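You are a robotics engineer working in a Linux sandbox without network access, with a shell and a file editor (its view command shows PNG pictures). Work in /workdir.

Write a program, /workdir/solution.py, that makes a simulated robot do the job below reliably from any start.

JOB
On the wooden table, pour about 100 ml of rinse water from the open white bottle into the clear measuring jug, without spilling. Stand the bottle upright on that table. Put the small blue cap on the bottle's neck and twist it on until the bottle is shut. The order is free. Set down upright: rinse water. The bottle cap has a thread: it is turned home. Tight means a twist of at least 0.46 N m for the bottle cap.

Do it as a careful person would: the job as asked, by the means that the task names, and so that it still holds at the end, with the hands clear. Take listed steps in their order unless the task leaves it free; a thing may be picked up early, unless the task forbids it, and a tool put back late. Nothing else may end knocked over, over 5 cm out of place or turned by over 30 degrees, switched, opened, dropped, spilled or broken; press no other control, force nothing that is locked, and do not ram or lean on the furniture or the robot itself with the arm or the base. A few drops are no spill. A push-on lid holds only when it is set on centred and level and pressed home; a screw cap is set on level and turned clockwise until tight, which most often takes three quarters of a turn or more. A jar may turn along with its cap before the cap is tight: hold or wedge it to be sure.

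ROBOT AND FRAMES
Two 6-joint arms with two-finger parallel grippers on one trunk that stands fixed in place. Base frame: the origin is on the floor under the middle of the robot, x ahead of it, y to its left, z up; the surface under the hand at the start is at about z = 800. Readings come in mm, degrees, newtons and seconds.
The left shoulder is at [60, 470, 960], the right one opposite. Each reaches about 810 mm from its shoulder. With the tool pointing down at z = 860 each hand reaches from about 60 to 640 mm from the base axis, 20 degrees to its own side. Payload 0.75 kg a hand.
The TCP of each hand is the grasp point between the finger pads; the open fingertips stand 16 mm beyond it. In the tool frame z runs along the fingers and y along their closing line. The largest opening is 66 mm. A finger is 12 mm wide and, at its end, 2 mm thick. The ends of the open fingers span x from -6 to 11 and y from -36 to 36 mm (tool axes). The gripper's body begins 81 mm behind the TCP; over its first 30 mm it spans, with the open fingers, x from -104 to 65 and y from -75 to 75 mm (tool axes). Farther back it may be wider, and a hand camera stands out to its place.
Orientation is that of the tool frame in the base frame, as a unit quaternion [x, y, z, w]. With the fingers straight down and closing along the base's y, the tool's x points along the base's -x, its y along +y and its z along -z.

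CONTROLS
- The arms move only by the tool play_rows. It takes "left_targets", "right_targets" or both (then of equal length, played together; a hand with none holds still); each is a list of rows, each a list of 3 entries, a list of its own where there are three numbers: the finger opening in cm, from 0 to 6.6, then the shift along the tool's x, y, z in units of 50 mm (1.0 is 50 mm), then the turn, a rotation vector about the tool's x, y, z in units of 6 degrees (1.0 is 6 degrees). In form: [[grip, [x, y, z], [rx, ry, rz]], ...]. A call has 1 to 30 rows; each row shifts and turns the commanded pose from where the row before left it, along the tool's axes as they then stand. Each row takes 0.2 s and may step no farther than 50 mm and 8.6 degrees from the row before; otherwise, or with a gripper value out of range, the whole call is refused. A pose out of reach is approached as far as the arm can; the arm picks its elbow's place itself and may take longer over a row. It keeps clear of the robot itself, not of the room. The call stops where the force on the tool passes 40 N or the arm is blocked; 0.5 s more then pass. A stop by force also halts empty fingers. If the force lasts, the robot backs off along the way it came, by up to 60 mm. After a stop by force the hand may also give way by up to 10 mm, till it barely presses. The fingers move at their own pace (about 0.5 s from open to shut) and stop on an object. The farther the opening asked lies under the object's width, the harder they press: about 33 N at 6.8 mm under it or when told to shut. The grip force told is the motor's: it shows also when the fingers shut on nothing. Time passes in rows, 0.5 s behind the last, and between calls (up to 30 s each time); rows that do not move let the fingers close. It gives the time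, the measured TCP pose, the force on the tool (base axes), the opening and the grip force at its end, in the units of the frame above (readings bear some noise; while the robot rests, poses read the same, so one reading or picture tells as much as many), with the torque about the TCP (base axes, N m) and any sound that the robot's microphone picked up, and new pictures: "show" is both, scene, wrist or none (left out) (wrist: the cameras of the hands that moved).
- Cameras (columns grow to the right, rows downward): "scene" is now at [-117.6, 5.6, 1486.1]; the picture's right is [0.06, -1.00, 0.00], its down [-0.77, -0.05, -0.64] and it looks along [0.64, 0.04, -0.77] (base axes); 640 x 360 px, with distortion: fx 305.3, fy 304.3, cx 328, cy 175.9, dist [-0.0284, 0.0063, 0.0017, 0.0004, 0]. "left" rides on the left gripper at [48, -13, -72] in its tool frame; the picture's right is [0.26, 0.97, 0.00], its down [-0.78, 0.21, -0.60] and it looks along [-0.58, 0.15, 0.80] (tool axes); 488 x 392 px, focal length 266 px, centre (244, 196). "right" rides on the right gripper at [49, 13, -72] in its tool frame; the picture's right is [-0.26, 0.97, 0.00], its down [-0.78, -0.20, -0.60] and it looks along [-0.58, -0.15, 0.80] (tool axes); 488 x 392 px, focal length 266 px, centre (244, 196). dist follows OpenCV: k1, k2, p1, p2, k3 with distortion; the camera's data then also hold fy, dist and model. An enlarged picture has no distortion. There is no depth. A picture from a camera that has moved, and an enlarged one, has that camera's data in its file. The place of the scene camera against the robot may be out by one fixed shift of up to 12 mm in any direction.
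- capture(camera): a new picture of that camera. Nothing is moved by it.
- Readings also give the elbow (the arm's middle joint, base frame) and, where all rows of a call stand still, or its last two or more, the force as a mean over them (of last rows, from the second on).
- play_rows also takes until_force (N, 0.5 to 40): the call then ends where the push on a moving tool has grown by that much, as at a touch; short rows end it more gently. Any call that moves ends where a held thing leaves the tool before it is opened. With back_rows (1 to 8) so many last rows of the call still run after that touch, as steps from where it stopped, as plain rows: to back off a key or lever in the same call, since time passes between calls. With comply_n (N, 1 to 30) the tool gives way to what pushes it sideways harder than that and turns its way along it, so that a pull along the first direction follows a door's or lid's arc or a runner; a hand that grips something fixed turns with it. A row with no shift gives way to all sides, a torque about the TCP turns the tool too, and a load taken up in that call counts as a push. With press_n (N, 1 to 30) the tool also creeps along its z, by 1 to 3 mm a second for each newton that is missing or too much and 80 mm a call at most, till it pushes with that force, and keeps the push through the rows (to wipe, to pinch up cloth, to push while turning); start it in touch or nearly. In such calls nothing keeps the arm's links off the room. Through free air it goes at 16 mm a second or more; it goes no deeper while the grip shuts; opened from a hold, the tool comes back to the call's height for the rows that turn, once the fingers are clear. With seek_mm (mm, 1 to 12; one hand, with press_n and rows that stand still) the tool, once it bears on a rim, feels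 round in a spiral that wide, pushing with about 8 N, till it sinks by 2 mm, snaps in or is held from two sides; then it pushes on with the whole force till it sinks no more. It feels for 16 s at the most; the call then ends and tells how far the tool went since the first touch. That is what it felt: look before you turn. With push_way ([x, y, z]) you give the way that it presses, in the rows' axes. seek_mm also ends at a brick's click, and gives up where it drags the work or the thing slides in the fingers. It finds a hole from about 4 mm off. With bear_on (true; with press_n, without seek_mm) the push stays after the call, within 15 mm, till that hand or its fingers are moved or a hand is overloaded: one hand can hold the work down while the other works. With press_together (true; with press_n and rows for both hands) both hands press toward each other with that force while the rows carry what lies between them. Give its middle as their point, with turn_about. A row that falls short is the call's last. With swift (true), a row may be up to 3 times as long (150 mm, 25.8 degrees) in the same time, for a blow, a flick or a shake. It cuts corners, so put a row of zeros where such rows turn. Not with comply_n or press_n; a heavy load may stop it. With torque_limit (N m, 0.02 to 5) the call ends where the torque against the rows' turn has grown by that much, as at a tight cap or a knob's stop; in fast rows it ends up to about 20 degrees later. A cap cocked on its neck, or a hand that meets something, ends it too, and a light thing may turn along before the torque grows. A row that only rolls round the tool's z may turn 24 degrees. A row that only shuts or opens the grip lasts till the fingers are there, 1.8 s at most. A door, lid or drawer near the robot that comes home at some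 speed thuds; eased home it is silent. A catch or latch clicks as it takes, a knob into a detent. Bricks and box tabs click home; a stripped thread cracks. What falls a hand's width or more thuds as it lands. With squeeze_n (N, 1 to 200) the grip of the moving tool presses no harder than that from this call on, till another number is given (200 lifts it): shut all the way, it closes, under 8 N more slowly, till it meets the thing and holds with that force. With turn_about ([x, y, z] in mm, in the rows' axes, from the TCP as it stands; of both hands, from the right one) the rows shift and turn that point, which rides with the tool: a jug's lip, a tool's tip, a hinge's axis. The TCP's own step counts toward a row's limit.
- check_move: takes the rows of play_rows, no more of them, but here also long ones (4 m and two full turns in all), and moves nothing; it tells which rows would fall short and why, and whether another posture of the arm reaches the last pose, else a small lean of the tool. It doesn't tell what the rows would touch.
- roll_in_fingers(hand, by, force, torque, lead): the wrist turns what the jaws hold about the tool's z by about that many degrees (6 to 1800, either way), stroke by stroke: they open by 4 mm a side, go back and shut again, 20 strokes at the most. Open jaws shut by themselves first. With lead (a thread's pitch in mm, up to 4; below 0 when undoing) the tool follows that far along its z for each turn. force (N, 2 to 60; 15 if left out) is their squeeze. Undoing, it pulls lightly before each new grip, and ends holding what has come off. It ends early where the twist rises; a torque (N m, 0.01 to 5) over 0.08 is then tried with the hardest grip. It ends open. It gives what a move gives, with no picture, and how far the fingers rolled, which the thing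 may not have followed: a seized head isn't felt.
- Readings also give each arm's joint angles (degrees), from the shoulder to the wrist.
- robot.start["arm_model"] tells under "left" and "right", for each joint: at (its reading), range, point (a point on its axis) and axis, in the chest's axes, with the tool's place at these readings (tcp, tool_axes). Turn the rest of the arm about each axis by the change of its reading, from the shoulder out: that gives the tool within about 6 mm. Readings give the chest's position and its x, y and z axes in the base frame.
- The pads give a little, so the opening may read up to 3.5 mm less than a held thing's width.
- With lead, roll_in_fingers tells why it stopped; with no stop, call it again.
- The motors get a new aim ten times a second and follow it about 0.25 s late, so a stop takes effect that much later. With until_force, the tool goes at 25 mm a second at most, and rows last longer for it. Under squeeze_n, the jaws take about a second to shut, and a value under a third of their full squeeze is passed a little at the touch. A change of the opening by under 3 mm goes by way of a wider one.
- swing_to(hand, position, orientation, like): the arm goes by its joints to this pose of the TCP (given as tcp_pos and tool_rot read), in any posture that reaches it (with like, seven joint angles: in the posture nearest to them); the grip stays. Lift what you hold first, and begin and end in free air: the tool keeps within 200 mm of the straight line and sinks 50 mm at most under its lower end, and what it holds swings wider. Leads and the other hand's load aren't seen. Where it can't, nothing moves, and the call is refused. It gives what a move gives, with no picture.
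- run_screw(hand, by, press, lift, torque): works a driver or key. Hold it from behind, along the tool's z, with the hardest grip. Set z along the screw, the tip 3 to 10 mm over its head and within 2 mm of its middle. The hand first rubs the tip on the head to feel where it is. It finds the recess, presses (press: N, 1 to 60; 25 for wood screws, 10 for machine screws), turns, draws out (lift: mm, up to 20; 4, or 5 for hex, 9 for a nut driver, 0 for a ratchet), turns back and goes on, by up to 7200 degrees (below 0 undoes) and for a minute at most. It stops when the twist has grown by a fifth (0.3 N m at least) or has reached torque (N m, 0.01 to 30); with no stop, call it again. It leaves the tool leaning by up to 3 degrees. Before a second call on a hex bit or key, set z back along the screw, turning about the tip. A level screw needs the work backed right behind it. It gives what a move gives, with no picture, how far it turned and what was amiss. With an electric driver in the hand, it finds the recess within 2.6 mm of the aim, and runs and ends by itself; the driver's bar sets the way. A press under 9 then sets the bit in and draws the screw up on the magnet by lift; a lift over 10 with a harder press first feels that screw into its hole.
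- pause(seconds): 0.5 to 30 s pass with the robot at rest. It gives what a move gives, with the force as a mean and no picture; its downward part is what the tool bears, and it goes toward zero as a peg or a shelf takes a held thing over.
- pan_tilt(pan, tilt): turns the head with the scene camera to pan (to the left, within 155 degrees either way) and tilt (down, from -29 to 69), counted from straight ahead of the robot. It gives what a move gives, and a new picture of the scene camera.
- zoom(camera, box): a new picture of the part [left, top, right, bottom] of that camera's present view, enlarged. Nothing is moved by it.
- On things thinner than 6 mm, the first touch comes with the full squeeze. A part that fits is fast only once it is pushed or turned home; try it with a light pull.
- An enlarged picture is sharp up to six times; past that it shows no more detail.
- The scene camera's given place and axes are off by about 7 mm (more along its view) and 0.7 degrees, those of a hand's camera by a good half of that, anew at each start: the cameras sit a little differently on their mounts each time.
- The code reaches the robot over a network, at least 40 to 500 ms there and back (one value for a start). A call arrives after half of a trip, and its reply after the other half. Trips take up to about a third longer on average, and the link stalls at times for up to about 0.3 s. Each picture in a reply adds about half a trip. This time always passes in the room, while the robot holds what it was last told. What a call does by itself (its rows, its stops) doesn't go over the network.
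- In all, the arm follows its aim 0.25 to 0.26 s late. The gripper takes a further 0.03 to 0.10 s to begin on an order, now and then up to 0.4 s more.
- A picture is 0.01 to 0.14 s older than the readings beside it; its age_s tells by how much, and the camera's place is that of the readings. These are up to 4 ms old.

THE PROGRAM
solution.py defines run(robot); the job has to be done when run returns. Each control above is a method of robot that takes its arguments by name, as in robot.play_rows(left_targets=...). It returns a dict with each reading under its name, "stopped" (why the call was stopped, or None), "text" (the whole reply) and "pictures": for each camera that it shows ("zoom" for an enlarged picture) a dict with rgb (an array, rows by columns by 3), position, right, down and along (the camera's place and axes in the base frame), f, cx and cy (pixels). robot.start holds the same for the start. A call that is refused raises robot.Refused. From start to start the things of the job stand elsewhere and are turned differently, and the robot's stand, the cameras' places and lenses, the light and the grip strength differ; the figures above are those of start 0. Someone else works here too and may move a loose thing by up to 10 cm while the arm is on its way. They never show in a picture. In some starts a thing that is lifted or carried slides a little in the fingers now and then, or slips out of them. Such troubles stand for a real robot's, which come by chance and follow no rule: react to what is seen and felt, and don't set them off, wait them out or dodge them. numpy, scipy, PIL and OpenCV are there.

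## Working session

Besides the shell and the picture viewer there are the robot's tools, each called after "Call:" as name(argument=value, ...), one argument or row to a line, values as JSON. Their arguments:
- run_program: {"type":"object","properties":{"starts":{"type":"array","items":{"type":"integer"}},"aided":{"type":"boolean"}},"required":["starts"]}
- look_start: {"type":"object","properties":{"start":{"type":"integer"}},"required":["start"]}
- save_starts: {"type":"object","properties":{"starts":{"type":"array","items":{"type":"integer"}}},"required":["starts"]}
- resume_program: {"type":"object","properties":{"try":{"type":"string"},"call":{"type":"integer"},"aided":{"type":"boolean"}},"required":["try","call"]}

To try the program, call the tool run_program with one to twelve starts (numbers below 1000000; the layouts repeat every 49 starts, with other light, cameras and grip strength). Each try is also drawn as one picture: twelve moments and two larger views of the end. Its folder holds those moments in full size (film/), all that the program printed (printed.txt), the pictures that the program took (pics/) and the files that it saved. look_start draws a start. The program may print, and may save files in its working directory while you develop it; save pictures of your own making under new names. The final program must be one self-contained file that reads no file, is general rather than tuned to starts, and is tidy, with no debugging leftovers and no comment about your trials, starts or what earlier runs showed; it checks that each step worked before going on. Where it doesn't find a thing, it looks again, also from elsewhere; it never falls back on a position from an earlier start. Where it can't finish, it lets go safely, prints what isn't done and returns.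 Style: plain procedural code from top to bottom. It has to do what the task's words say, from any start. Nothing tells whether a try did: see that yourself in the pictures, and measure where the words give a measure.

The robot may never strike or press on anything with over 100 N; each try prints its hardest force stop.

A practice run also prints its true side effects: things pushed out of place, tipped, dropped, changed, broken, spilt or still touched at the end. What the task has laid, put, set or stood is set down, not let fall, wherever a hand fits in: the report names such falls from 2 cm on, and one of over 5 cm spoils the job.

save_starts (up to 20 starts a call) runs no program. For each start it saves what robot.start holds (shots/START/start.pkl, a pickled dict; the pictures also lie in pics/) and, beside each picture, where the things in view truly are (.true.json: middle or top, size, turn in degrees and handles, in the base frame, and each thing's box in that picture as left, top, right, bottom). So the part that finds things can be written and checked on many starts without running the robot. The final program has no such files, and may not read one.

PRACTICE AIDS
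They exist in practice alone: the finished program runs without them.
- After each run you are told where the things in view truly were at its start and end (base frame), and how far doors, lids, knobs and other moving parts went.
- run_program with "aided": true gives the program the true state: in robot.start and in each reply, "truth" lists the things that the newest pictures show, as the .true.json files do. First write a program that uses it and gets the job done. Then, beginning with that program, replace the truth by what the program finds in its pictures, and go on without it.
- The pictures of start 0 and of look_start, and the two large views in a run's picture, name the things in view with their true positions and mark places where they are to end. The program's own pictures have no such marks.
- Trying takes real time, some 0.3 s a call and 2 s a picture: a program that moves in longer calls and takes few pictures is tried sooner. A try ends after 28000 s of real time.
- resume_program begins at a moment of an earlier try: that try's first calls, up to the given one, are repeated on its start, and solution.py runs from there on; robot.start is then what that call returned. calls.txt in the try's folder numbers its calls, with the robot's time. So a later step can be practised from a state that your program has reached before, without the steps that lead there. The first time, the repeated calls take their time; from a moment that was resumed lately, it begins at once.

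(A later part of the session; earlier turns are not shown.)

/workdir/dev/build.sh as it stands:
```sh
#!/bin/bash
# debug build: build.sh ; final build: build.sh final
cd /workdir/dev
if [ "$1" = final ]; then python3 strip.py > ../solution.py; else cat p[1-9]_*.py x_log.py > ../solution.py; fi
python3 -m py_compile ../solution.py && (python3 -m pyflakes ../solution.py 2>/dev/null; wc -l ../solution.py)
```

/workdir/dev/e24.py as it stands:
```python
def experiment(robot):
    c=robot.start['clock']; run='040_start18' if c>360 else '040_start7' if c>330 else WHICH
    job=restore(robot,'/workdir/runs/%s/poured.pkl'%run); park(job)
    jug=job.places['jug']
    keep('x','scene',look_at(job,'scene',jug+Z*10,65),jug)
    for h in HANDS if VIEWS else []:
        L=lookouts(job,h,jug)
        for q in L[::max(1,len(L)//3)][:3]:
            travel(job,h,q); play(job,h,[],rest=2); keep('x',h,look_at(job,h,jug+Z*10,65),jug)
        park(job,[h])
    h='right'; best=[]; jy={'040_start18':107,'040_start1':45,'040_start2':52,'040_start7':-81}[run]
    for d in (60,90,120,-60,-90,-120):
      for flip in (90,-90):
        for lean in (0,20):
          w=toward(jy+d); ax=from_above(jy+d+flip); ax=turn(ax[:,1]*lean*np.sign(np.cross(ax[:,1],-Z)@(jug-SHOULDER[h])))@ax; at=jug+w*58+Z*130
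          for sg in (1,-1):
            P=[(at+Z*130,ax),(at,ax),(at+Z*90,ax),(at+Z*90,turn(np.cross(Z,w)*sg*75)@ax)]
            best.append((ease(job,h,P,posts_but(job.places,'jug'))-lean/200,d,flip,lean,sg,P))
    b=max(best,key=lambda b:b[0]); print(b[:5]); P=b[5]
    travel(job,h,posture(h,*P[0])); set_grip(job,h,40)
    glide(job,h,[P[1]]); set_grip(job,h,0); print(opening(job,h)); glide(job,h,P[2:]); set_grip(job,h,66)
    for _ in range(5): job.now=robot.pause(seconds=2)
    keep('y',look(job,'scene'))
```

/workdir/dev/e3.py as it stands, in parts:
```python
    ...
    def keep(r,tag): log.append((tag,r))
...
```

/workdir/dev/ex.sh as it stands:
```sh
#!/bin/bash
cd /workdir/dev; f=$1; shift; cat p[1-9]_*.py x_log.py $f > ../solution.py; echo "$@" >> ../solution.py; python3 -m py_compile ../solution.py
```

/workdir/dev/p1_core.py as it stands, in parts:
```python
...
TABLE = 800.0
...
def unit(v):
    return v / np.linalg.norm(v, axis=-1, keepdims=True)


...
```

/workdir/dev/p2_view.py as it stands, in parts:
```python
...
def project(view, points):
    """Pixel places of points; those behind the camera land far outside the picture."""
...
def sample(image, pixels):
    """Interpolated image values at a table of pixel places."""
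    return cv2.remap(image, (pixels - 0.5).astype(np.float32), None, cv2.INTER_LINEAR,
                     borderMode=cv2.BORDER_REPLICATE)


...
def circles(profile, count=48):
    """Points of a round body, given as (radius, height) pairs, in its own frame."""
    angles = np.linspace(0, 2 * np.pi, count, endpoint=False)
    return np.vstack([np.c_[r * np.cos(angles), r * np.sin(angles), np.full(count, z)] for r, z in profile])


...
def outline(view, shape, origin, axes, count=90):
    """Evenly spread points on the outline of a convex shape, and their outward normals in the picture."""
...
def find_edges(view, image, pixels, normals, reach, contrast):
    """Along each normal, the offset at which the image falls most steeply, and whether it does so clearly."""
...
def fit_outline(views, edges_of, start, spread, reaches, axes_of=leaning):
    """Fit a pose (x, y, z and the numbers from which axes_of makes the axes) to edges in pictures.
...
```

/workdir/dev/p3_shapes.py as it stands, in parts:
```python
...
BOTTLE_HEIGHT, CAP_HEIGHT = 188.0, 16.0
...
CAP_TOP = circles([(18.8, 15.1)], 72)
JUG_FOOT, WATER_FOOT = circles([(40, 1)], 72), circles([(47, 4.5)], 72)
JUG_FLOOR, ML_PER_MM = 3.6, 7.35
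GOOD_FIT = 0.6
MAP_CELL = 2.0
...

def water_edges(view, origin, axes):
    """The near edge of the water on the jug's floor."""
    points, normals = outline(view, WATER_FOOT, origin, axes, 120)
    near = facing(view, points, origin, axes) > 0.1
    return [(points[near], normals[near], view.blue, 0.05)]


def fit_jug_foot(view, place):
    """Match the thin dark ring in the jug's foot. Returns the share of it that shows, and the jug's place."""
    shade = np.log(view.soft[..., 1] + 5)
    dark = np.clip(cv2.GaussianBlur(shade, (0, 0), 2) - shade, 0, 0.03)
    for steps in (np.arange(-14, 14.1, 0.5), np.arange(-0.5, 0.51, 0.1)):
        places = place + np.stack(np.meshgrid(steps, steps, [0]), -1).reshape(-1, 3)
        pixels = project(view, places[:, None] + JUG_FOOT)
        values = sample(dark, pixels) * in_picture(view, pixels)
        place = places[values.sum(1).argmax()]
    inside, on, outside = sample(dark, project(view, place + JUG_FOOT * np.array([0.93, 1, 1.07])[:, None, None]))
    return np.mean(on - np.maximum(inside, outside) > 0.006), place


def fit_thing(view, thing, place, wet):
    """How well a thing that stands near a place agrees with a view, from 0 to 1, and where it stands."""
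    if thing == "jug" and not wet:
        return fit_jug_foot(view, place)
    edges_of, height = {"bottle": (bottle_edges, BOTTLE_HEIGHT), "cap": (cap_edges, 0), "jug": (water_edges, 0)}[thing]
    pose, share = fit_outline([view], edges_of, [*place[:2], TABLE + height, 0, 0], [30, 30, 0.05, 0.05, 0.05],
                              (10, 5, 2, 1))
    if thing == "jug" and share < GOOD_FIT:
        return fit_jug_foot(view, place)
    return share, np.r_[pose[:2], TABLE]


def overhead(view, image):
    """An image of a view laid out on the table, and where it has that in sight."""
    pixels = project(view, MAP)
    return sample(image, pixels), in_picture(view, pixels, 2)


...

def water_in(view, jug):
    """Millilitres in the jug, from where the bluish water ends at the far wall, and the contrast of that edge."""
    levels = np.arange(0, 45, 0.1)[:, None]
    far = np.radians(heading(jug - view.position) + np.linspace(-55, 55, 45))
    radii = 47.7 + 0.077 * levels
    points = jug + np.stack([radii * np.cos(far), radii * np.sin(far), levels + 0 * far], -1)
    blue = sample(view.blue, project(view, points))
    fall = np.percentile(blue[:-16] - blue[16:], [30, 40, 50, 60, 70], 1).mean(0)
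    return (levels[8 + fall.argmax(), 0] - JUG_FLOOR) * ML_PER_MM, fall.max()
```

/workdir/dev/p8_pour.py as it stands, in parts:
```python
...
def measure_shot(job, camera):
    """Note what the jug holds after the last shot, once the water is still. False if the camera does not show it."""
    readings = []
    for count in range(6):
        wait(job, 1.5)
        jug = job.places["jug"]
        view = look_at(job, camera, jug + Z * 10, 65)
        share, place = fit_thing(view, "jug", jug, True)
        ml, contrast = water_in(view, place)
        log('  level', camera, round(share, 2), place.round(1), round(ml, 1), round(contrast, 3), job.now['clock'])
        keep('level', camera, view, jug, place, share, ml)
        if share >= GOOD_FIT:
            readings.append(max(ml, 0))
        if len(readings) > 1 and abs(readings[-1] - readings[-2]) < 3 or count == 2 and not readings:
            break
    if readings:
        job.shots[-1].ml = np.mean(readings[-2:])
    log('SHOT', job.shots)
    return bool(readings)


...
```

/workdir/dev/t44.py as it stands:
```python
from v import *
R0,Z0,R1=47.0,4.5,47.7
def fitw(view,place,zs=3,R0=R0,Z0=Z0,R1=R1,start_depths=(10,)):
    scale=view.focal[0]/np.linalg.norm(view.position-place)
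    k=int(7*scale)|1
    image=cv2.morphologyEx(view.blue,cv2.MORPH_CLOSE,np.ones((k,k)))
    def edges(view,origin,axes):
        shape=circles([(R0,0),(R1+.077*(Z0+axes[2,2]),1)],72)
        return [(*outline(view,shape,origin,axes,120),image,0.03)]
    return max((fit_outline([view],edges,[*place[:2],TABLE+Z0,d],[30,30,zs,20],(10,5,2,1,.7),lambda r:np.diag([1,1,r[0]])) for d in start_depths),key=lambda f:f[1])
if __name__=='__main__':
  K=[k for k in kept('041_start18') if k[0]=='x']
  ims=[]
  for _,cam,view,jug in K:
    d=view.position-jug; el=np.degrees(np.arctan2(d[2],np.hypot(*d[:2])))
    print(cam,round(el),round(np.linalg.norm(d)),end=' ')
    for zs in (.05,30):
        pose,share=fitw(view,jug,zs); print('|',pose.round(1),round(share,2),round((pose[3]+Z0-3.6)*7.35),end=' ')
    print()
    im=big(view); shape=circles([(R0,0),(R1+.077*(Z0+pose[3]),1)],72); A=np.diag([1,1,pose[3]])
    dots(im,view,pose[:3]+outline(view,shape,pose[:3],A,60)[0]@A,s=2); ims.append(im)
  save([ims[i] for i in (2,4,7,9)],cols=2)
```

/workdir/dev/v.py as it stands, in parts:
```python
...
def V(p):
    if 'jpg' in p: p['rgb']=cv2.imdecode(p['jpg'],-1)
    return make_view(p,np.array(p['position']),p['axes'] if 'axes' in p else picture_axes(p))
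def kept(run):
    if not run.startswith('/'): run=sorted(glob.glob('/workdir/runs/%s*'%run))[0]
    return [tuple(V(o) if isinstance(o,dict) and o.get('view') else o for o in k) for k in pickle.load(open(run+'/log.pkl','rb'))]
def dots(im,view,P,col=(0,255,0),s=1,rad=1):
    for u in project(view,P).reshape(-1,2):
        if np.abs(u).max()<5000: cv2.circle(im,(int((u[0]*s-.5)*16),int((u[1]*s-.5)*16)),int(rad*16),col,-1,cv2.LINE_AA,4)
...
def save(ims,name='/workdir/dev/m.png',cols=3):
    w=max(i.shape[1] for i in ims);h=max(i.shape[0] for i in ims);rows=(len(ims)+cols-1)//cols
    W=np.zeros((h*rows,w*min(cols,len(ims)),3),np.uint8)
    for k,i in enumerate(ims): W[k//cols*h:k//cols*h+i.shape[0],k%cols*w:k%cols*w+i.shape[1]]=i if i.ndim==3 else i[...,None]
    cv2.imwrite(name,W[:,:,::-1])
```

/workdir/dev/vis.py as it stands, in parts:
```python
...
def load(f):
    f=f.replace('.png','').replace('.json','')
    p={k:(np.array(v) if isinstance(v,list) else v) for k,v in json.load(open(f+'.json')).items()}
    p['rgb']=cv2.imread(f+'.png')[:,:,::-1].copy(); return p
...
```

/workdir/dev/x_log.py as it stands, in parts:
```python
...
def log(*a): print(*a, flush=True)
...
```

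View /workdir/dev/m.png

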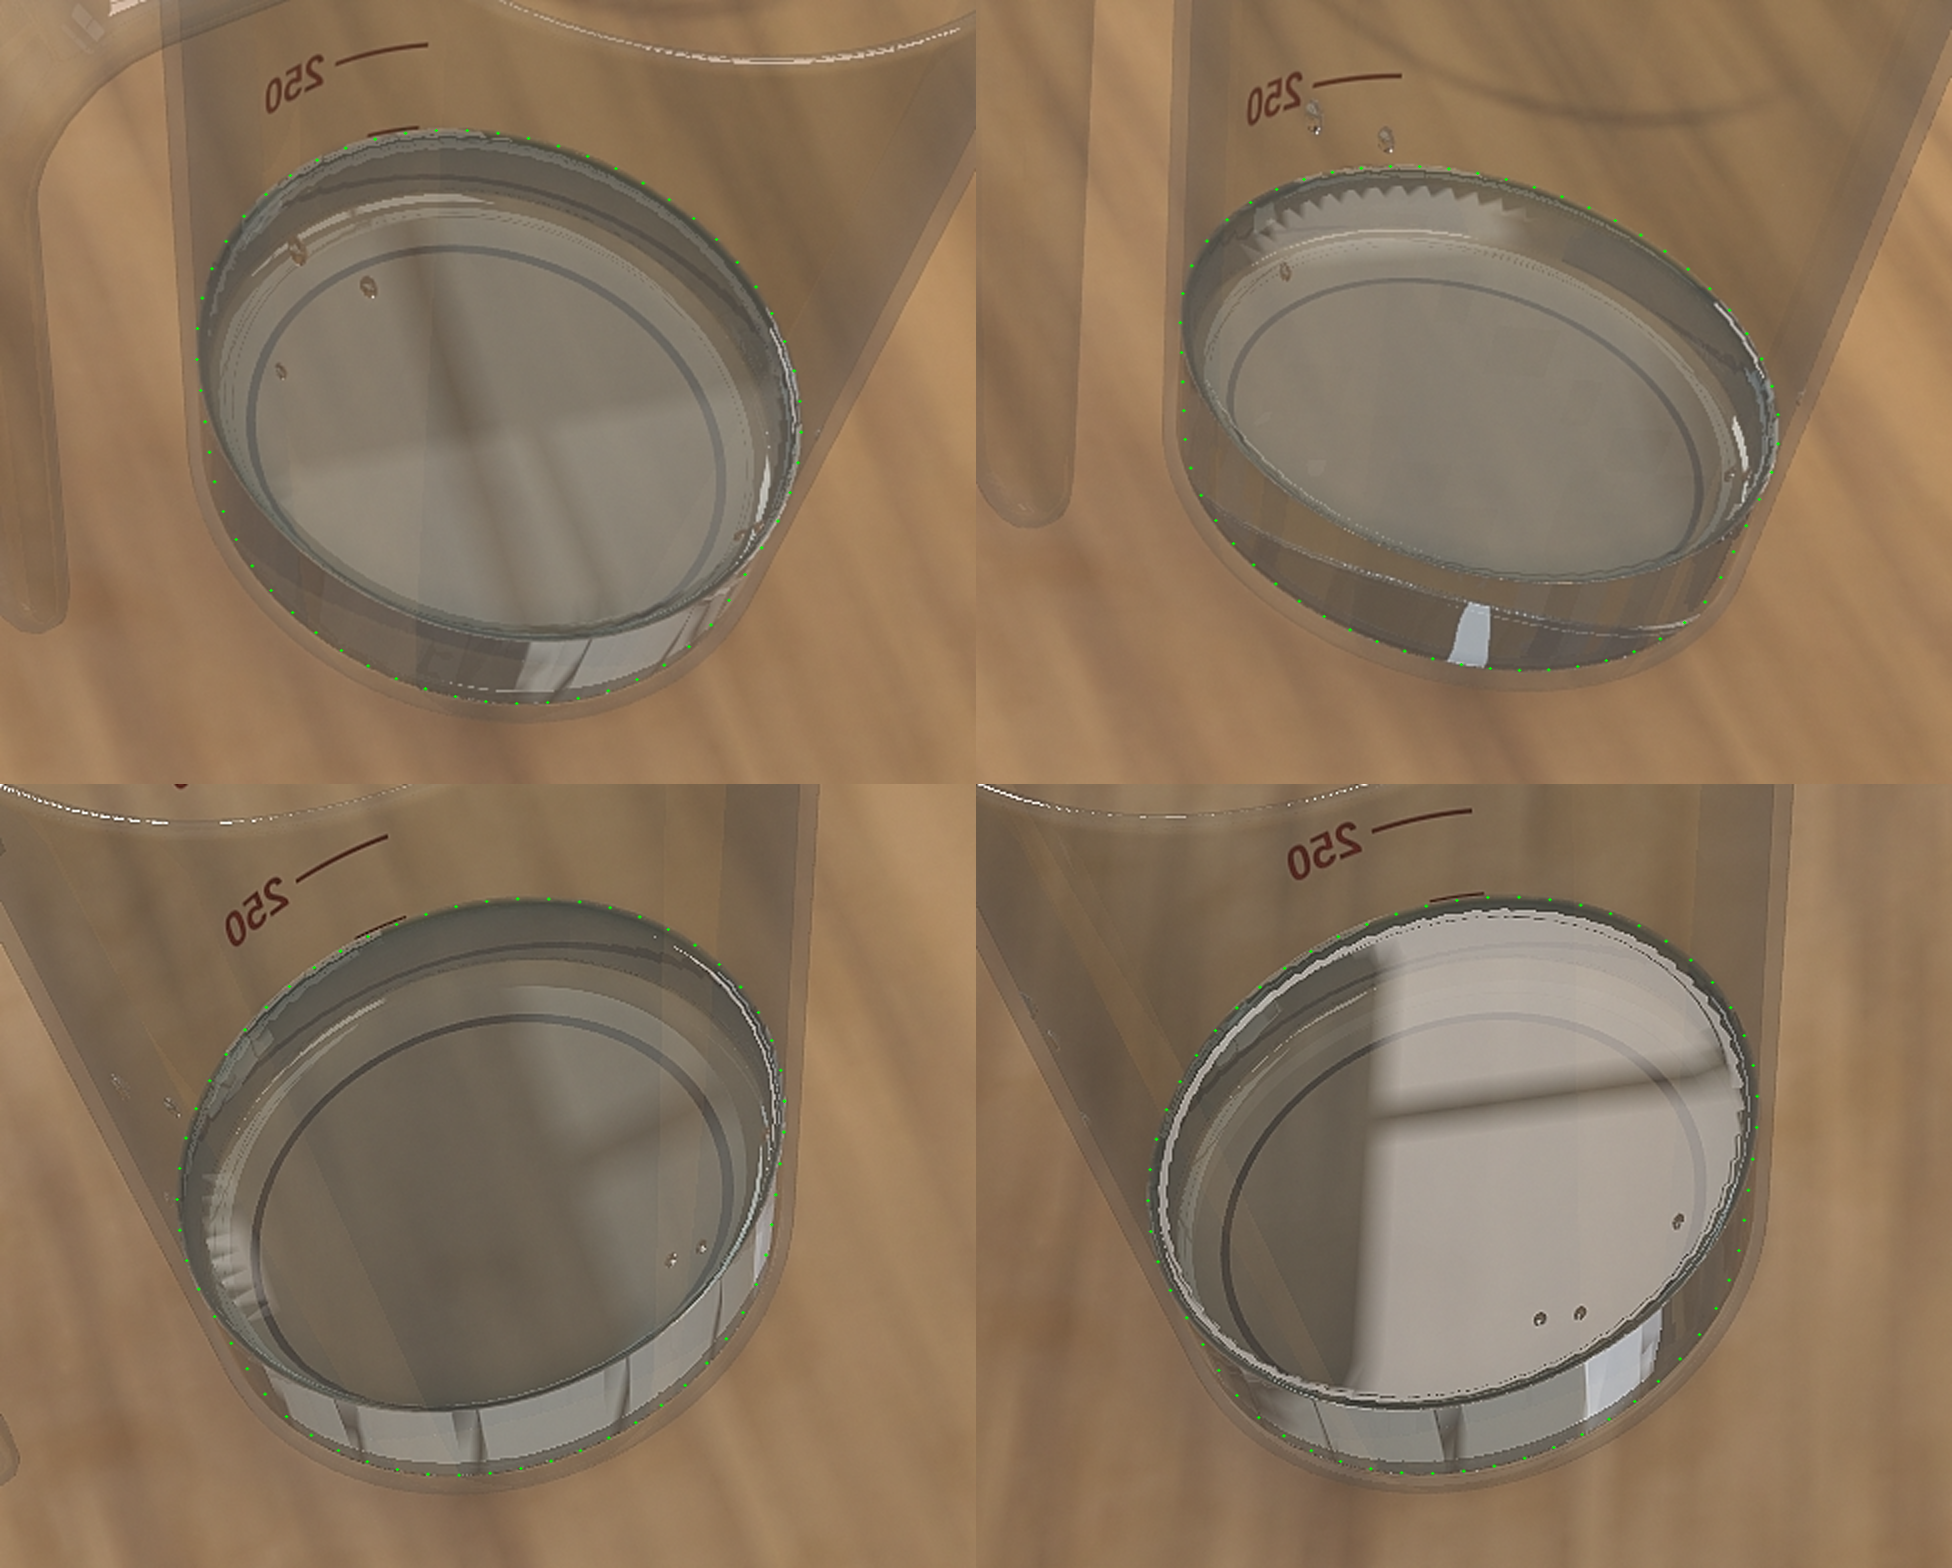

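```bash
cd /workdir/dev && cat > t45.py <<'E'
from t44 import *
L=pickle.load(open('/tmp/levels.pkl','rb'))
last={}
for run,i,k in L:
    if k[0]=='level' and k[-1]>40: last[run]=(run,k[1],V(k[2]),k[3])
items=list(last.values())+[('041',cam,view,jug) for _,cam,view,jug in kept('041_start18')]
for run,cam,view,jug in items:
    pose,share=fitw(view,jug,.05)
    scale=view.focal[0]/np.linalg.norm(view.position-jug); k=int(7*scale)|1
    out=[]
    for image in (view.blue,cv2.morphologyEx(view.blue,cv2.MORPH_CLOSE,np.ones((k,k)))):
        shape=circles([(R0,0),(R1+.077*(Z0+pose[3]),1)],144); A=np.diag([1,1,pose[3]])
        P,N=outline(view,shape,pose[:3],A,240); px=project(view,pose[:3]+P@A)
        off,ok=find_edges(view,image,px,N,1.5*scale,.03); found=(px+N*off[:,None])[ok]; P=P[ok]; N=N[ok]
        U=unit(P*[1,1,0]); t=P[:,2:]
        def res(x): return np.sum((project(view,np.r_[x[:2],pose[2]]+U*(x[3]*(1-t)+(x[4]+.077*(Z0+x[2]))*t)+t*Z*x[2])-found)*N,1)
        r=least_squares(res,[*pose[:2],pose[3],R0,R1],loss='cauchy',f_scale=.5); out+=[r.x[2:].round(2),np.median(np.abs(r.fun)).round(2),ok.mean().round(2)]
    d=view.position-jug; el=np.degrees(np.arctan2(d[2],np.hypot(*d[:2])))
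    print(run,cam,round(el),round(np.linalg.norm(d)),round(share,2),round(pose[3],1),*out)
E
python3 t45.py
```

```text
030_start1 left 35 755 0.86 12.9 [12.25 48.05 47.59] 0.25 0.95 [12.26 48.01 47.55] 0.2 0.95
030_start24 left 28 702 0.74 12.9 [12.51 47.98 47.58] 0.21 0.9 [12.56 47.96 47.53] 0.21 0.91
030_start3 left 34 780 0.85 12.0 [11.07 48.01 48.03] 0.21 0.92 [10.99 48.05 48.03] 0.24 0.94
030_start34 right 38 703 0.84 13.1 [12.92 47.59 47.54] 0.28 0.92 [12.69 47.61 47.54] 0.26 0.93
033_start3 left 34 632 0.71 8.7 [ 7.55 48.1  48.34] 0.44 0.88 [ 7.43 48.18 48.36] 0.41 0.91
037_start0 left 42 739 0.77 10.8 [ 9.22 48.23 48.23] 0.3 0.92 [ 9.15 48.28 48.22] 0.32 0.93
037_start1 left 42 741 0.82 14.5 [14.02 47.76 47.59] 0.29 0.9 [14.03 47.7  47.5 ] 0.39 0.94
037_start2 left 50 442 0.45 11.8 [11.7  47.65 47.2 ] 0.23 0.66 [11.59 47.62 47.18] 0.22 0.62
040_start0 left 50 436 0.67 13.2 [11.96 48.02 47.98] 0.39 0.95 [11.97 48.01 47.93] 0.39 0.92
040_start1 left 50 435 0.72 11.9 [11.3  47.68 47.66] 0.31 0.94 [11.29 47.7  47.59] 0.34 0.93
040_start18 left 37 554 0.51 18.6 [19.86 46.48 46.99] 0.65 0.85 [20.48 45.78 46.75] 0.6 0.87
040_start2 left 50 440 0.64 14.1 [13.59 47.92 47.38] 0.24 0.78 [13.59 47.94 47.24] 0.24 0.8
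040_start34 right 49 438 0.75 13.5 [12.59 48.02 47.77] 0.24 0.9 [12.55 48.05 47.73] 0.29 0.92
040_start7 left 50 440 0.71 12.1 [11.39 47.96 47.61] 0.25 0.92 [11.33 47.96 47.6 ] 0.3 0.92
041 scene 44 991 0.73 18.7 [19.46 46.16 47.52] 0.33 0.84 [19.43 46.12 47.51] 0.34 0.87
041 left 50 440 0.67 18.0 [17.87 47.68 47.49] 0.43 0.9 [17.75 47.65 47.4 ] 0.51 0.93
041 left 50 456 0.66 18.6 [19.27 46.99 47.16] 0.39 0.82 [19.89 46.54 47.02] 0.5 0.85
041 left 50 451 0.67 18.6 [18.37 47.55 47.43] 0.28 0.88 [18.31 47.56 47.43] 0.28 0.87
041 left 38 554 0.57 18.5 [20.31 46.13 46.83] 0.55 0.92 [20.84 45.43 46.67] 0.65 0.9
041 left 52 600 0.64 18.6 [20.27 46.18 47.09] 0.46 0.89 [20.55 46.05 47.03] 0.53 0.89
041 right 50 444 0.78 20.2 [19.91 47.67 47.46] 0.29 0.91 [19.9  47.66 47.44] 0.29 0.91
041 right 50 457 0.7 19.7 [20.25 46.95 47.25] 0.39 0.9 [20.3  46.86 47.21] 0.46 0.92
041 right 50 449 0.65 19.9 [19.98 47.45 47.27] 0.3 0.88 [19.82 47.55 47.29] 0.27 0.87
041 right 50 460 0.64 19.5 [21.16 46.27 46.94] 0.39 0.85 [21.98 45.51 46.74] 0.4 0.85
041 right 51 597 0.7 20.2 [20.96 46.84 47.27] 0.41 0.88 [20.76 46.92 47.31] 0.4 0.87
```

```bash
cd /workdir/dev && python3 - <<'E'
p='p3_shapes.py'; s=open(p).read()
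s=s.replace('''JUG_FOOT, WATER_FOOT = circles([(40, 1)], 72), circles([(47, 4.5)], 72)
JUG_FLOOR, ML_PER_MM = 3.6, 7.35
''','''JUG_FOOT = circles([(40, 1)], 72)
JUG_FLOOR, ML_PER_MM = 4.5, 7.35
''')
i=s.index('def water_edges'); j=s.index('def fit_jug_foot')
s=s[:i]+'''def fit_water(view, place):
    """Match the outline of the bluish water in the jug. Returns the share that shows, the jug's place and the ml."""
    size = int(7 * view.focal[0] / np.linalg.norm(view.position - place)) | 1
    image = cv2.morphologyEx(view.blue, cv2.MORPH_CLOSE, np.ones((size, size)))

    def edges_of(view, origin, axes):
        points, normals = outline(view, circles([(47.9, 0), (47.9 + 0.077 * axes[2, 2], 1)], 72), origin, axes, 120)
        near_or_far = np.abs(unit(points[:, :2]) @ unit((view.position - origin)[:2])) > 0.35
        return [(points[near_or_far], normals[near_or_far], image, 0.04)]

    pose, share = fit_outline([view], edges_of, [*place[:2], TABLE + JUG_FLOOR, 10], [30, 30, 0.05, 20],
                              (10, 5, 2, 1), lambda depth: np.diag([1, 1, *depth]))
    return share, np.r_[pose[:2], TABLE], (pose[3] + 0.9) * ML_PER_MM


'''+s[j:]
open(p,'w').write(s)
E
cat > t46.py <<'E'
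from v import *
L=pickle.load(open('/tmp/levels.pkl','rb'))
items=[(run,k[1],V(k[2]),k[3],k[-1]) for run,i,k in L if k[0]=='level'][::2]+[('041',cam,view,jug,0) for _,cam,view,jug in kept('041_start18')]
prev=None
for run,cam,view,jug,old in items:
    if (run,round(old/3))==prev and run!='041': continue
    prev=(run,round(old/3))
    share,place,ml=fit_water(view,jug); rs,rp=fit_jug_foot(view,jug)
    ins,out=sample(view.blue,project(view,(place if share>.6 else rp)+np.array([circles([(r,3)],48) for r in (28,62)])))
    d=view.position-jug; el=np.degrees(np.arctan2(d[2],np.hypot(*d[:2])))
    print(run,cam,round(el),'old',round(old),'| share',round(share,2),'ml',round(ml),(place-jug)[:2].round(1),'| ring',round(rs,2),'excess',round(np.median(ins)-np.percentile(out,30),3))
E
python3 t46.py
```

```text
030_start1 left 35 old 10 | share 0.68 ml 31 [-0.8  5.4] | ring 0.97 excess 0.087
030_start1 left 35 old 60 | share 0.95 ml 56 [ 0.5 -1.1] | ring 0.74 excess 0.148
030_start1 left 35 old 88 | share 0.92 ml 84 [2.3 0. ] | ring 0.69 excess 0.149
030_start1 left 35 old 101 | share 0.91 ml 97 [2.  0.5] | ring 0.71 excess 0.151
030_start24 left 28 old 9 | share 0.32 ml 6 [1.  0.2] | ring 0.76 excess 0.118
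030_start24 left 28 old 88 | share 0.94 ml 86 [ 0.3 -0.4] | ring 0.6 excess 0.162
030_start24 left 28 old 89 | share 0.87 ml 87 [1.4 0.4] | ring 0.61 excess 0.161
030_start24 left 28 old 101 | share 0.84 ml 99 [0.8 1.9] | ring 0.6 excess 0.161
030_start3 left 34 old 16 | share 0.53 ml 40 [-1.4  5.6] | ring 0.97 excess 0.078
030_start3 left 34 old 87 | share 0.92 ml 83 [0.1 0.2] | ring 0.79 excess 0.183
030_start3 left 34 old 90 | share 0.9 ml 87 [0.  0.9] | ring 0.71 excess 0.185
030_start3 left 34 old 95 | share 0.92 ml 91 [-0.5 -0.7] | ring 0.68 excess 0.185
030_start34 right 38 old 31 | share 0.94 ml 26 [ 2.  -1.7] | ring 0.94 excess 0.157
030_start34 right 38 old 78 | share 0.9 ml 74 [-1.1 -1.4] | ring 0.67 excess 0.157
030_start34 right 38 old 90 | share 0.84 ml 85 [-8.1 -2.2] | ring 0.65 excess 0.162
030_start34 right 38 old 103 | share 0.91 ml 98 [-8.8 -2.3] | ring 0.65 excess 0.161
033_start3 left 34 old 43 | share 0.83 ml 67 [2.  2.6] | ring 0.62 excess 0.161
034_start3 left 29 old 16 | share 0.44 ml 36 [ 6.2 -9. ] | ring 0.32 excess 0.096
034_start3 left 29 old 17 | share 0.45 ml 44 [ 5.5 -7.8] | ring 0.29 excess 0.084
036_start3 scene 49 old 12 | share 0.36 ml 17 [ 1.  -0.9] | ring 0.99 excess 0.057
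037_start0 left 42 old 57 | share 0.9 ml 52 [ 2.9 -1.1] | ring 0.82 excess 0.145
037_start0 left 42 old 74 | share 0.83 ml 69 [ 4.9 -0.1] | ring 0.92 excess 0.145
037_start0 left 42 old 87 | share 0.87 ml 81 [ 4.6 -0.9] | ring 0.9 excess 0.146
037_start1 left 42 old 11 | share 0.6 ml 38 [-0.1  5.3] | ring 0.99 excess 0.075
037_start1 left 42 old 53 | share 0.97 ml 48 [1.7 0.6] | ring 0.93 excess 0.134
037_start1 left 42 old 72 | share 0.93 ml 67 [3.1 1.7] | ring 0.93 excess 0.134
037_start1 left 42 old 82 | share 0.92 ml 77 [3.1 1.7] | ring 0.82 excess 0.135
037_start1 left 42 old 86 | share 0.91 ml 80 [2.8 2. ] | ring 0.81 excess 0.133
037_start1 left 42 old 115 | share 0.89 ml 108 [2.5 1.6] | ring 0.68 excess 0.138
037_start2 left 50 old 31 | share 0.64 ml 24 [1.4 0.7] | ring 0.49 excess 0.155
037_start2 left 50 old 65 | share 0.61 ml 60 [2.  0.2] | ring 0.57 excess 0.156
037_start2 left 50 old 93 | share 0.58 ml 88 [1.9 0.3] | ring 0.62 excess 0.158
040_start0 left 50 old 71 | share 0.71 ml 66 [2.8 1.3] | ring 0.51 excess 0.168
040_start0 left 50 old 104 | share 0.7 ml 97 [3.1 1.1] | ring 0.6 excess 0.168
040_start1 left 50 old 66 | share 0.84 ml 60 [1.8 0.9] | ring 0.86 excess 0.164
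040_start1 left 50 old 76 | share 0.85 ml 69 [1.6 2. ] | ring 0.89 excess 0.166
040_start1 left 50 old 95 | share 0.8 ml 89 [1.7 1.6] | ring 0.89 excess 0.167
040_start18 left 38 old 46 | share 0.67 ml 67 [-3.9  0.9] | ring 0.72 excess 0.157
040_start18 left 37 old 76 | share 0.56 ml 114 [-6.7  3. ] | ring 0.68 excess 0.158
040_start18 left 37 old 92 | share 0.67 ml 141 [-7.6  1.8] | ring 0.67 excess 0.158
040_start18 left 37 old 144 | share 0.73 ml 142 [-7.6  1.9] | ring 0.65 excess 0.155
040_start2 left 50 old 42 | share 0.83 ml 35 [0.7 0.7] | ring 0.72 excess 0.162
040_start2 left 50 old 87 | share 0.85 ml 81 [1.4 0.6] | ring 0.82 excess 0.164
040_start2 left 50 old 112 | share 0.79 ml 105 [1.4 0.3] | ring 0.78 excess 0.165
040_start34 right 49 old 64 | share 0.84 ml 58 [2.  1.8] | ring 0.89 excess 0.136
040_start34 right 49 old 107 | share 0.86 ml 102 [-2.5  1. ] | ring 0.82 excess 0.136
040_start7 left 50 old 53 | share 0.88 ml 48 [-0.6  0.7] | ring 0.75 excess 0.138
040_start7 left 50 old 89 | share 0.87 ml 82 [0.2 0.2] | ring 0.79 excess 0.139
040_start7 left 50 old 97 | share 0.89 ml 91 [-4.5  2.6] | ring 0.78 excess 0.143
041 scene 44 old 0 | share 0.84 ml 139 [-3.4  0.6] | ring 0.65 excess 0.146
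041 left 50 old 0 | share 0.79 ml 136 [-3.   2.2] | ring 0.68 excess 0.163
041 left 50 old 0 | share 0.67 ml 140 [-6.   1.3] | ring 0.75 excess 0.153
041 left 50 old 0 | share 0.77 ml 138 [-3.4  2.2] | ring 0.69 excess 0.119
041 left 38 old 0 | share 0.67 ml 139 [-7.2  1.8] | ring 0.64 excess 0.157
041 left 52 old 0 | share 0.57 ml 141 [-6.5  3.1] | ring 0.85 excess 0.155
041 right 50 old 0 | share 0.86 ml 151 [-3.4  0. ] | ring 0.72 excess 0.134
041 right 50 old 0 | share 0.82 ml 147 [-3.8  1.4] | ring 0.75 excess 0.113
041 right 50 old 0 | share 0.78 ml 148 [-4.2  0.2] | ring 0.76 excess 0.128
041 right 50 old 0 | share 0.69 ml 146 [-4.1  0.6] | ring 0.6 excess 0.158
041 right 51 old 0 | share 0.85 ml 150 [-3.3  1. ] | ring 0.78 excess 0.114
```

```bash
cd /workdir/dev && python3 - <<'E'
p='p3_shapes.py'; s=open(p).read()
s=s.replace("(10, 5, 2, 1), lambda depth","(10, 5, 2.5, 2.5), lambda depth")
i=s.index('def fit_thing'); j=s.index('def overhead')
s=s[:i]+'''def fit_thing(view, thing, place, wet):
    """How well a thing that stands near a place agrees with a view, from 0 to 1, and where it stands."""
    if thing == "jug":
        share, found, _ = fit_water(view, place) if wet else (0, place, 0)
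        return (share, found) if share >= GOOD_FIT else fit_jug_foot(view, place)
    edges_of, height = {"bottle": (bottle_edges, BOTTLE_HEIGHT), "cap": (cap_edges, 0)}[thing]
    pose, share = fit_outline([view], edges_of, [*place[:2], TABLE + height, 0, 0], [30, 30, 0.05, 0.05, 0.05],
                              (10, 5, 2, 1))
    return share, np.r_[pose[:2], TABLE]


'''+s[j:]
i=s.index('\n\ndef water_in')
s=s[:i]
open(p,'w').write(s)
E
python3 t46.py | awk '{print $1,$2,$3,$5,$8,$10,$(NF-2),$NF}' | column -c 200; tail -5 p3_shapes.py; head -5 p4_room.py
```

```text
    places = on_plane(view, middles[1:] + 0.5, TABLE + height)
    away = places - view.position
    sizes = np.sqrt(stats[1:, cv2.CC_STAT_AREA]) * (away @ view.axes[:, 2]) / view.focal[0]
    places = places + unit(away * [1, 1, 0]) * back - Z * height
    return [places[k] for k in np.argsort(np.abs(sizes - size)) if 0.4 < sizes[k] / size < 1.7]


# ---------------------------------------------------------------- room to move

# Balls (x, y, z, radius) that wrap the gripper, in the tool frame; a finger's y counts from its pad.bash: column: command not found
```

```bash
cd /workdir/dev && python3 t46.py | awk '{printf "%s %s el%s old%s sh%s ml%s ring%s ex%s%s", $1,$2,$3,$5,$8,$10,$(NF-2),$NF,(NR%2?"   |   ":"\n")}'
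```

```text
030_start1 left el35 old10 sh0.73 ml31 ring0.97 ex0.087   |   030_start1 left el35 old60 sh1.0 ml56 ring0.74 ex0.148
030_start1 left el35 old88 sh1.0 ml84 ring0.69 ex0.149   |   030_start1 left el35 old101 sh0.98 ml97 ring0.71 ex0.151
030_start24 left el28 old9 sh0.59 ml4 ring0.76 ex0.118   |   030_start24 left el28 old88 sh0.97 ml86 ring0.6 ex0.162
030_start24 left el28 old89 sh0.96 ml87 ring0.61 ex0.161   |   030_start24 left el28 old101 sh0.94 ml99 ring0.6 ex0.161
030_start3 left el34 old16 sh0.58 ml41 ring0.97 ex0.078   |   030_start3 left el34 old87 sh0.98 ml83 ring0.79 ex0.183
030_start3 left el34 old90 sh0.95 ml87 ring0.71 ex0.185   |   030_start3 left el34 old95 sh0.96 ml91 ring0.68 ex0.186
030_start34 right el38 old31 sh0.97 ml25 ring0.94 ex0.157   |   030_start34 right el38 old78 sh0.96 ml74 ring0.67 ex0.157
030_start34 right el38 old90 sh0.95 ml86 ring0.65 ex0.162   |   030_start34 right el38 old103 sh0.95 ml98 ring0.65 ex0.161
033_start3 left el34 old43 sh0.89 ml67 ring0.62 ex0.161   |   034_start3 left el29 old16 sh0.47 ml36 ring0.32 ex0.096
034_start3 left el29 old17 sh0.44 ml43 ring0.29 ex0.084   |   036_start3 scene el49 old12 sh0.4 ml24 ring0.99 ex0.057
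037_start0 left el42 old57 sh0.96 ml52 ring0.82 ex0.145   |   037_start0 left el42 old74 sh0.98 ml69 ring0.92 ex0.145
037_start0 left el42 old87 sh0.96 ml81 ring0.9 ex0.146   |   037_start1 left el42 old11 sh0.62 ml38 ring0.99 ex0.073
037_start1 left el42 old53 sh0.99 ml48 ring0.93 ex0.134   |   037_start1 left el42 old72 sh1.0 ml67 ring0.93 ex0.134
037_start1 left el42 old82 sh0.99 ml76 ring0.82 ex0.135   |   037_start1 left el42 old86 sh0.98 ml80 ring0.81 ex0.133
037_start1 left el42 old115 sh0.99 ml108 ring0.68 ex0.138   |   037_start2 left el50 old31 sh0.67 ml24 ring0.49 ex0.155
037_start2 left el50 old65 sh0.62 ml60 ring0.57 ex0.156   |   037_start2 left el50 old93 sh0.6 ml88 ring0.62 ex0.158
040_start0 left el50 old71 sh0.84 ml66 ring0.51 ex0.167   |   040_start0 left el50 old104 sh0.82 ml98 ring0.6 ex0.168
040_start1 left el50 old66 sh0.89 ml60 ring0.86 ex0.164   |   040_start1 left el50 old76 sh0.9 ml69 ring0.89 ex0.166
040_start1 left el50 old95 sh0.89 ml89 ring0.89 ex0.167   |   040_start18 left el38 old46 sh0.89 ml65 ring0.72 ex0.158
040_start18 left el37 old76 sh0.85 ml112 ring0.68 ex0.159   |   040_start18 left el37 old92 sh0.91 ml140 ring0.67 ex0.158
040_start18 left el37 old144 sh0.92 ml141 ring0.65 ex0.156   |   040_start2 left el50 old42 sh0.89 ml36 ring0.72 ex0.162
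040_start2 left el50 old87 sh0.89 ml81 ring0.82 ex0.164   |   040_start2 left el50 old112 sh0.87 ml105 ring0.78 ex0.165
040_start34 right el49 old64 sh0.9 ml58 ring0.89 ex0.136   |   040_start34 right el49 old107 sh0.92 ml101 ring0.82 ex0.136
040_start7 left el50 old53 sh0.91 ml48 ring0.75 ex0.138   |   040_start7 left el50 old89 sh0.91 ml82 ring0.79 ex0.14
040_start7 left el50 old97 sh0.91 ml91 ring0.78 ex0.143   |   041 scene el44 old0 sh0.87 ml139 ring0.65 ex0.146
041 left el50 old0 sh0.87 ml135 ring0.68 ex0.164   |   041 left el50 old0 sh0.84 ml139 ring0.75 ex0.153
041 left el50 old0 sh0.88 ml138 ring0.69 ex0.118   |   041 left el38 old0 sh0.9 ml140 ring0.64 ex0.157
041 left el52 old0 sh0.79 ml139 ring0.85 ex0.157   |   041 right el50 old0 sh0.92 ml151 ring0.72 ex0.134
041 right el50 old0 sh0.89 ml146 ring0.75 ex0.113   |   041 right el50 old0 sh0.91 ml148 ring0.76 ex0.127
041 right el50 old0 sh0.75 ml146 ring0.6 ex0.158   |   041 right el51 old0 sh0.93 ml150 ring0.78 ex0.114
```

```bash
cd /workdir/dev && python3 - <<'E'
p='p8_pour.py'; s=open(p).read()
s=s.replace('''        share, place = fit_thing(view, "jug", jug, True)
        ml, contrast = water_in(view, place)
        log('  level', camera, round(share, 2), place.round(1), round(ml, 1), round(contrast, 3), job.now['clock'])
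        keep('level', camera, view, jug, place, share, ml)
        if share >= GOOD_FIT:
            readings.append(max(ml, 0))
''','''        share, place, ml = fit_water(view, jug)
        log('  level', camera, place.round(1), round(ml, 1), round(share, 2), job.now['clock'])
        keep('level', camera, view, jug, place, share, ml)
        if share > 0.5:
            readings.append(max(ml, 0))
        elif fit_jug_foot(view, jug)[0] > 0.7:
            readings.append(0)
''')
open(p,'w').write(s)
E
sed -i "s/keep('x',h,look_at(job,h,jug+Z\*10,65),jug)/vw=look_at(job,h,jug+Z*10,65); keep('x',h,vw,jug); print(h,fit_water(vw,jug))/; s/keep('x','scene',look_at(job,'scene',jug+Z\*10,65),jug)/vw=look_at(job,'scene',jug+Z*10,65); keep('x','scene',vw,jug); print('scene',fit_water(vw,jug))/" e24.py; ./ex.sh e24.py "WHICH='040_start2'; VIEWS=True"; cat e24.py | head -16
```

```text
def experiment(robot):
    c=robot.start['clock']; run='040_start18' if c>360 else '040_start7' if c>330 else WHICH
    job=restore(robot,'/workdir/runs/%s/poured.pkl'%run); park(job)
    jug=job.places['jug']
    vw=look_at(job,'scene',jug+Z*10,65); keep('x','scene',vw,jug); print('scene',fit_water(vw,jug))
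    for h in HANDS if VIEWS else []:
        L=lookouts(job,h,jug)
        for q in L[::max(1,len(L)//3)][:3]:
            travel(job,h,q); play(job,h,[],rest=2); vw=look_at(job,h,jug+Z*10,65); keep('x',h,vw,jug); print(h,fit_water(vw,jug))
        park(job,[h])
    h='right'; best=[]; jy={'040_start18':107,'040_start1':45,'040_start2':52,'040_start7':-81}[run]
    for d in (60,90,120,-60,-90,-120):
      for flip in (90,-90):
        for lean in (0,20):
```

Call:
resume_program(
  try="040_start2",
  call=140,
)

```text
start 2: the program ran to its end; ended at 404 s after 36 calls; force stops 0; side effects: jug tipped; spilled 104 ml or g; jug was pushed out of place; jug was dropped, not set down; something was spilt; picture: runs/044_start2/film.png
truly, at the start (base frame, mm): rinse water bottle middle [347.0, 49.0, 894.0], turned 135.0 degrees; measuring jug middle [423.0, -134.0, 872.0], turned 52.0 degrees; ring stand top [950.0, 150.0, 800.0], turned -90.0 degrees
truly, at the end (base frame, mm): rinse water bottle middle [373.0, 120.0, 894.0], turned 163.0 degrees; measuring jug middle [462.0, -21.0, 848.0], turned 39.0 degrees; ring stand top [950.0, 150.0, 800.0], turned -90.0 degrees
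  travel right [  0. -12.  80.   0. 100.   0.] [10]
scene (0.9333333333333333, array([ 422.98630859, -142.66229688,  800.        ]), 110.35253968168497)
  travel left [25. 22. 76. 55. 72. 93.] [10]
left (0.9662921348314607, array([ 425.88027597, -142.05723624,  800.        ]), 111.34969725663828)
  travel left [ 37.  -1. 107.  54.  42. 106.] [10]
left (0.9550561797752809, array([ 424.47956847, -141.62633513,  800.        ]), 109.86055837183392)
  travel left [  95.   -9.   91.  -44.   69. -119.] [10]
left (0.9438202247191011, array([ 423.37289032, -143.43151173,  800.        ]), 114.93221175218302)
  travel left [  0. -12.  80.   0. 100.   0.] [10]
  travel right [-13. -38. 139.  55.  72.  90.] [10]
right (0.9090909090909091, array([ 424.36846051, -145.15111763,  800.        ]), 120.77896095957128)
  travel right [142. -23. 136. -55. 106. -56.] [-45, -107, -120, -3, -64]
right (0.898876404494382, array([ 427.94001719, -142.06813656,  800.        ]), 127.96720226508613)
  travel right [  0. -12.  80.   0. 100.   0.] [-2, -69, -85, -3, -63]
(1.0, 120, -90, 0, 1)
  travel right [ 48.  20.  63.   0.  97. -34.] [10]
2.9
cpu 3 wall 833 calls 36
```

Call:
resume_program(
  try="040_start7",
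  call=176,
)

```text
start 7: the program ran to its end; ended at 410 s after 26 calls; force stops 0; side effects: none; picture: runs/045_start7/film.png
truly, at the start (base frame, mm): rinse water bottle middle [581.0, 84.0, 894.0], turned -117.0 degrees; measuring jug middle [610.0, -126.0, 872.0], turned -81.0 degrees; ring stand top [1000.0, 100.0, 800.0], turned -90.0 degrees
truly, at the end (base frame, mm): rinse water bottle middle [430.0, 128.0, 894.0], turned -122.0 degrees; measuring jug middle [610.0, -126.0, 872.0], turned -81.0 degrees; ring stand top [1000.0, 100.0, 800.0], turned -90.0 degrees
  travel right [  0. -12.  80.   0. 100.   0.] [10]
scene (0.7666666666666667, array([ 599.87270733, -118.4212366 ,  800.        ]), 102.04110681423543)
  travel left [ 18.  41.  44.  51.  76. 107.] [10]
left (0.9204545454545454, array([ 601.91763795, -116.77883886,  800.        ]), 106.05025803461761)
  travel left [ 29.  14.  87.  48.  42. 116.] [10]
left (0.9325842696629213, array([ 601.62766364, -116.42062881,  800.        ]), 102.52880444506522)
  travel left [  75.    6.   73.  -40.   67. -127.] [10]
left (0.8555555555555555, array([ 600.81835279, -117.31803453,  800.        ]), 106.77636522466503)
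  travel left [  0. -12.  80.   0. 100.   0.] [10]
  travel right [-6. 11. 89. 55. 75. 88.] [10]
right (0.9090909090909091, array([ 602.54400981, -119.08957358,  800.        ]), 105.70778235545524)
  travel right [  5. -12. 118.  55.  47. 104.] [10]
right (0.9325842696629213, array([ 602.5931277 , -118.39323349,  800.        ]), 106.40792090349174)
  travel right [  83.   17.   56.  -53.  101. -104.] [10]
right (0.9222222222222223, array([ 601.23047033, -118.07770987,  800.        ]), 101.81031876154721)
  travel right [  0. -12.  80.   0. 100.   0.] [10]
(-1.0, 60, 90, 0, 1)
Traceback (most recent call last):
  File "solution.py", line 1772, in run
    try: (globals().get('experiment') or main)(Counting(robot))
         ~~~~~~~~~~~~~~~~~~~~~~~~~~~~~~~~~~~~~^^^^^^^^^^^^^^^^^
  File "solution.py", line 1797, in experiment
    travel(job,h,posture(h,*P[0])); set_grip(job,h,40)
    ~~~~~~^^^^^^^^^^^^^^^^^^^^^^^^
  File "solution.py", line 694, in travel
    routes = [[], [(start + goal) / 2 + lifted], [start + lifted, goal + lifted], [PARKED],
                    ~~~~~~^~~~~~
TypeError: unsupported operand type(s) for +: 'float' and 'NoneType'

cpu 2 wall 599 calls 26
```

```bash
cd /workdir/dev && ./build.sh && cat > t47.py <<'E'
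from v import *
def fitz(view,place,zs):
    size = int(7 * view.focal[0] / np.linalg.norm(view.position - place)) | 1
    image = cv2.morphologyEx(view.blue, cv2.MORPH_CLOSE, np.ones((size, size)))
    def edges_of(view, origin, axes):
        return [(*outline(view, circles([(47.9, 0), (47.9 + 0.077 * axes[2, 2], 1)], 72), origin, axes, 120), image, 0.04)]
    return fit_outline([view], edges_of, [*place[:2], TABLE + JUG_FLOOR, 10], [30, 30, zs, 20],(10, 5, 2.5, 2.5), lambda depth: np.diag([1, 1, *depth]))
ims=[]
for a,b in (('040_start2','044_start2'),('040_start7','045_start7'),('040_start18','041_start18')):
    k=[k for k in kept(a) if k[0]=='level'][-1]
    for cam,view,jug in [(k[1]+'*',k[2],k[3])]+[k[1:] for k in kept(b) if k[0]=='x']:
        d=view.position-jug; el=np.degrees(np.arctan2(d[2],np.hypot(*d[:2])))
        s,p,ml=fit_water(view,jug); pz,sz=fitz(view,jug,30)
        print(b,cam,round(el),round(np.linalg.norm(d)),'ml',round(ml),'| zfree',round(pz[2]-804.5,1),round((pz[3]+.9)*7.35),round(sz,2))
        if b<'046' and b>'042':
            im=view.rgb.copy(); dep=ml/7.35-.9
            dots(im,view,p+circles([(47.9,4.5),(47.9+.077*dep,4.5+dep)],36)); cv2.putText(im,'%s %.0f'%(cam,ml),(5,20),0,.7,(255,255,0),2); ims.append(im[:,-488:] if cam!='scene' else im[:,76:564])
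save(ims,cols=4)
E
python3 t47.py
```

```text
1775 ../solution.py
044_start2 left* 50 440 ml 105 | zfree -3.0 112 0.81
044_start2 scene 52 878 ml 110 | zfree -4.4 116 0.91
044_start2 left 50 441 ml 111 | zfree -2.1 116 0.96
044_start2 left 50 452 ml 110 | zfree -1.9 114 0.93
044_start2 left 52 604 ml 115 | zfree -1.5 118 0.9
044_start2 right 50 452 ml 121 | zfree -0.5 122 0.9
044_start2 right 38 555 ml 128 | zfree 1.8 125 0.84
045_start7 left* 50 440 ml 91 | zfree -0.1 91 0.92
045_start7 scene 44 1017 ml 102 | zfree -2.5 105 0.79
045_start7 left 50 440 ml 106 | zfree 0.7 104 0.93
045_start7 left 50 452 ml 103 | zfree 0.3 101 0.88
045_start7 left 52 605 ml 107 | zfree -0.5 107 0.85
045_start7 right 49 445 ml 106 | zfree -0.3 106 0.85
045_start7 right 50 453 ml 106 | zfree -0.7 108 0.92
045_start7 right 51 595 ml 102 | zfree -0.0 102 0.89
041_start18 left* 37 554 ml 141 | zfree -3.7 149 0.79
041_start18 scene 44 991 ml 139 | zfree 0.6 138 0.8
041_start18 left 50 440 ml 135 | zfree -1.2 138 0.89
041_start18 left 50 456 ml 139 | zfree -2.4 145 0.82
041_start18 left 50 451 ml 138 | zfree -0.1 138 0.82
041_start18 left 38 554 ml 140 | zfree -2.9 147 0.8
041_start18 left 52 600 ml 139 | zfree -2.0 143 0.75
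041_start18 right 50 444 ml 151 | zfree -0.4 152 0.87
041_start18 right 50 457 ml 146 | zfree -2.1 151 0.89
041_start18 right 50 449 ml 148 | zfree -1.7 152 0.88
041_start18 right 50 460 ml 146 | zfree -1.9 151 0.74
041_start18 right 51 597 ml 150 | zfree -2.8 155 0.89
```

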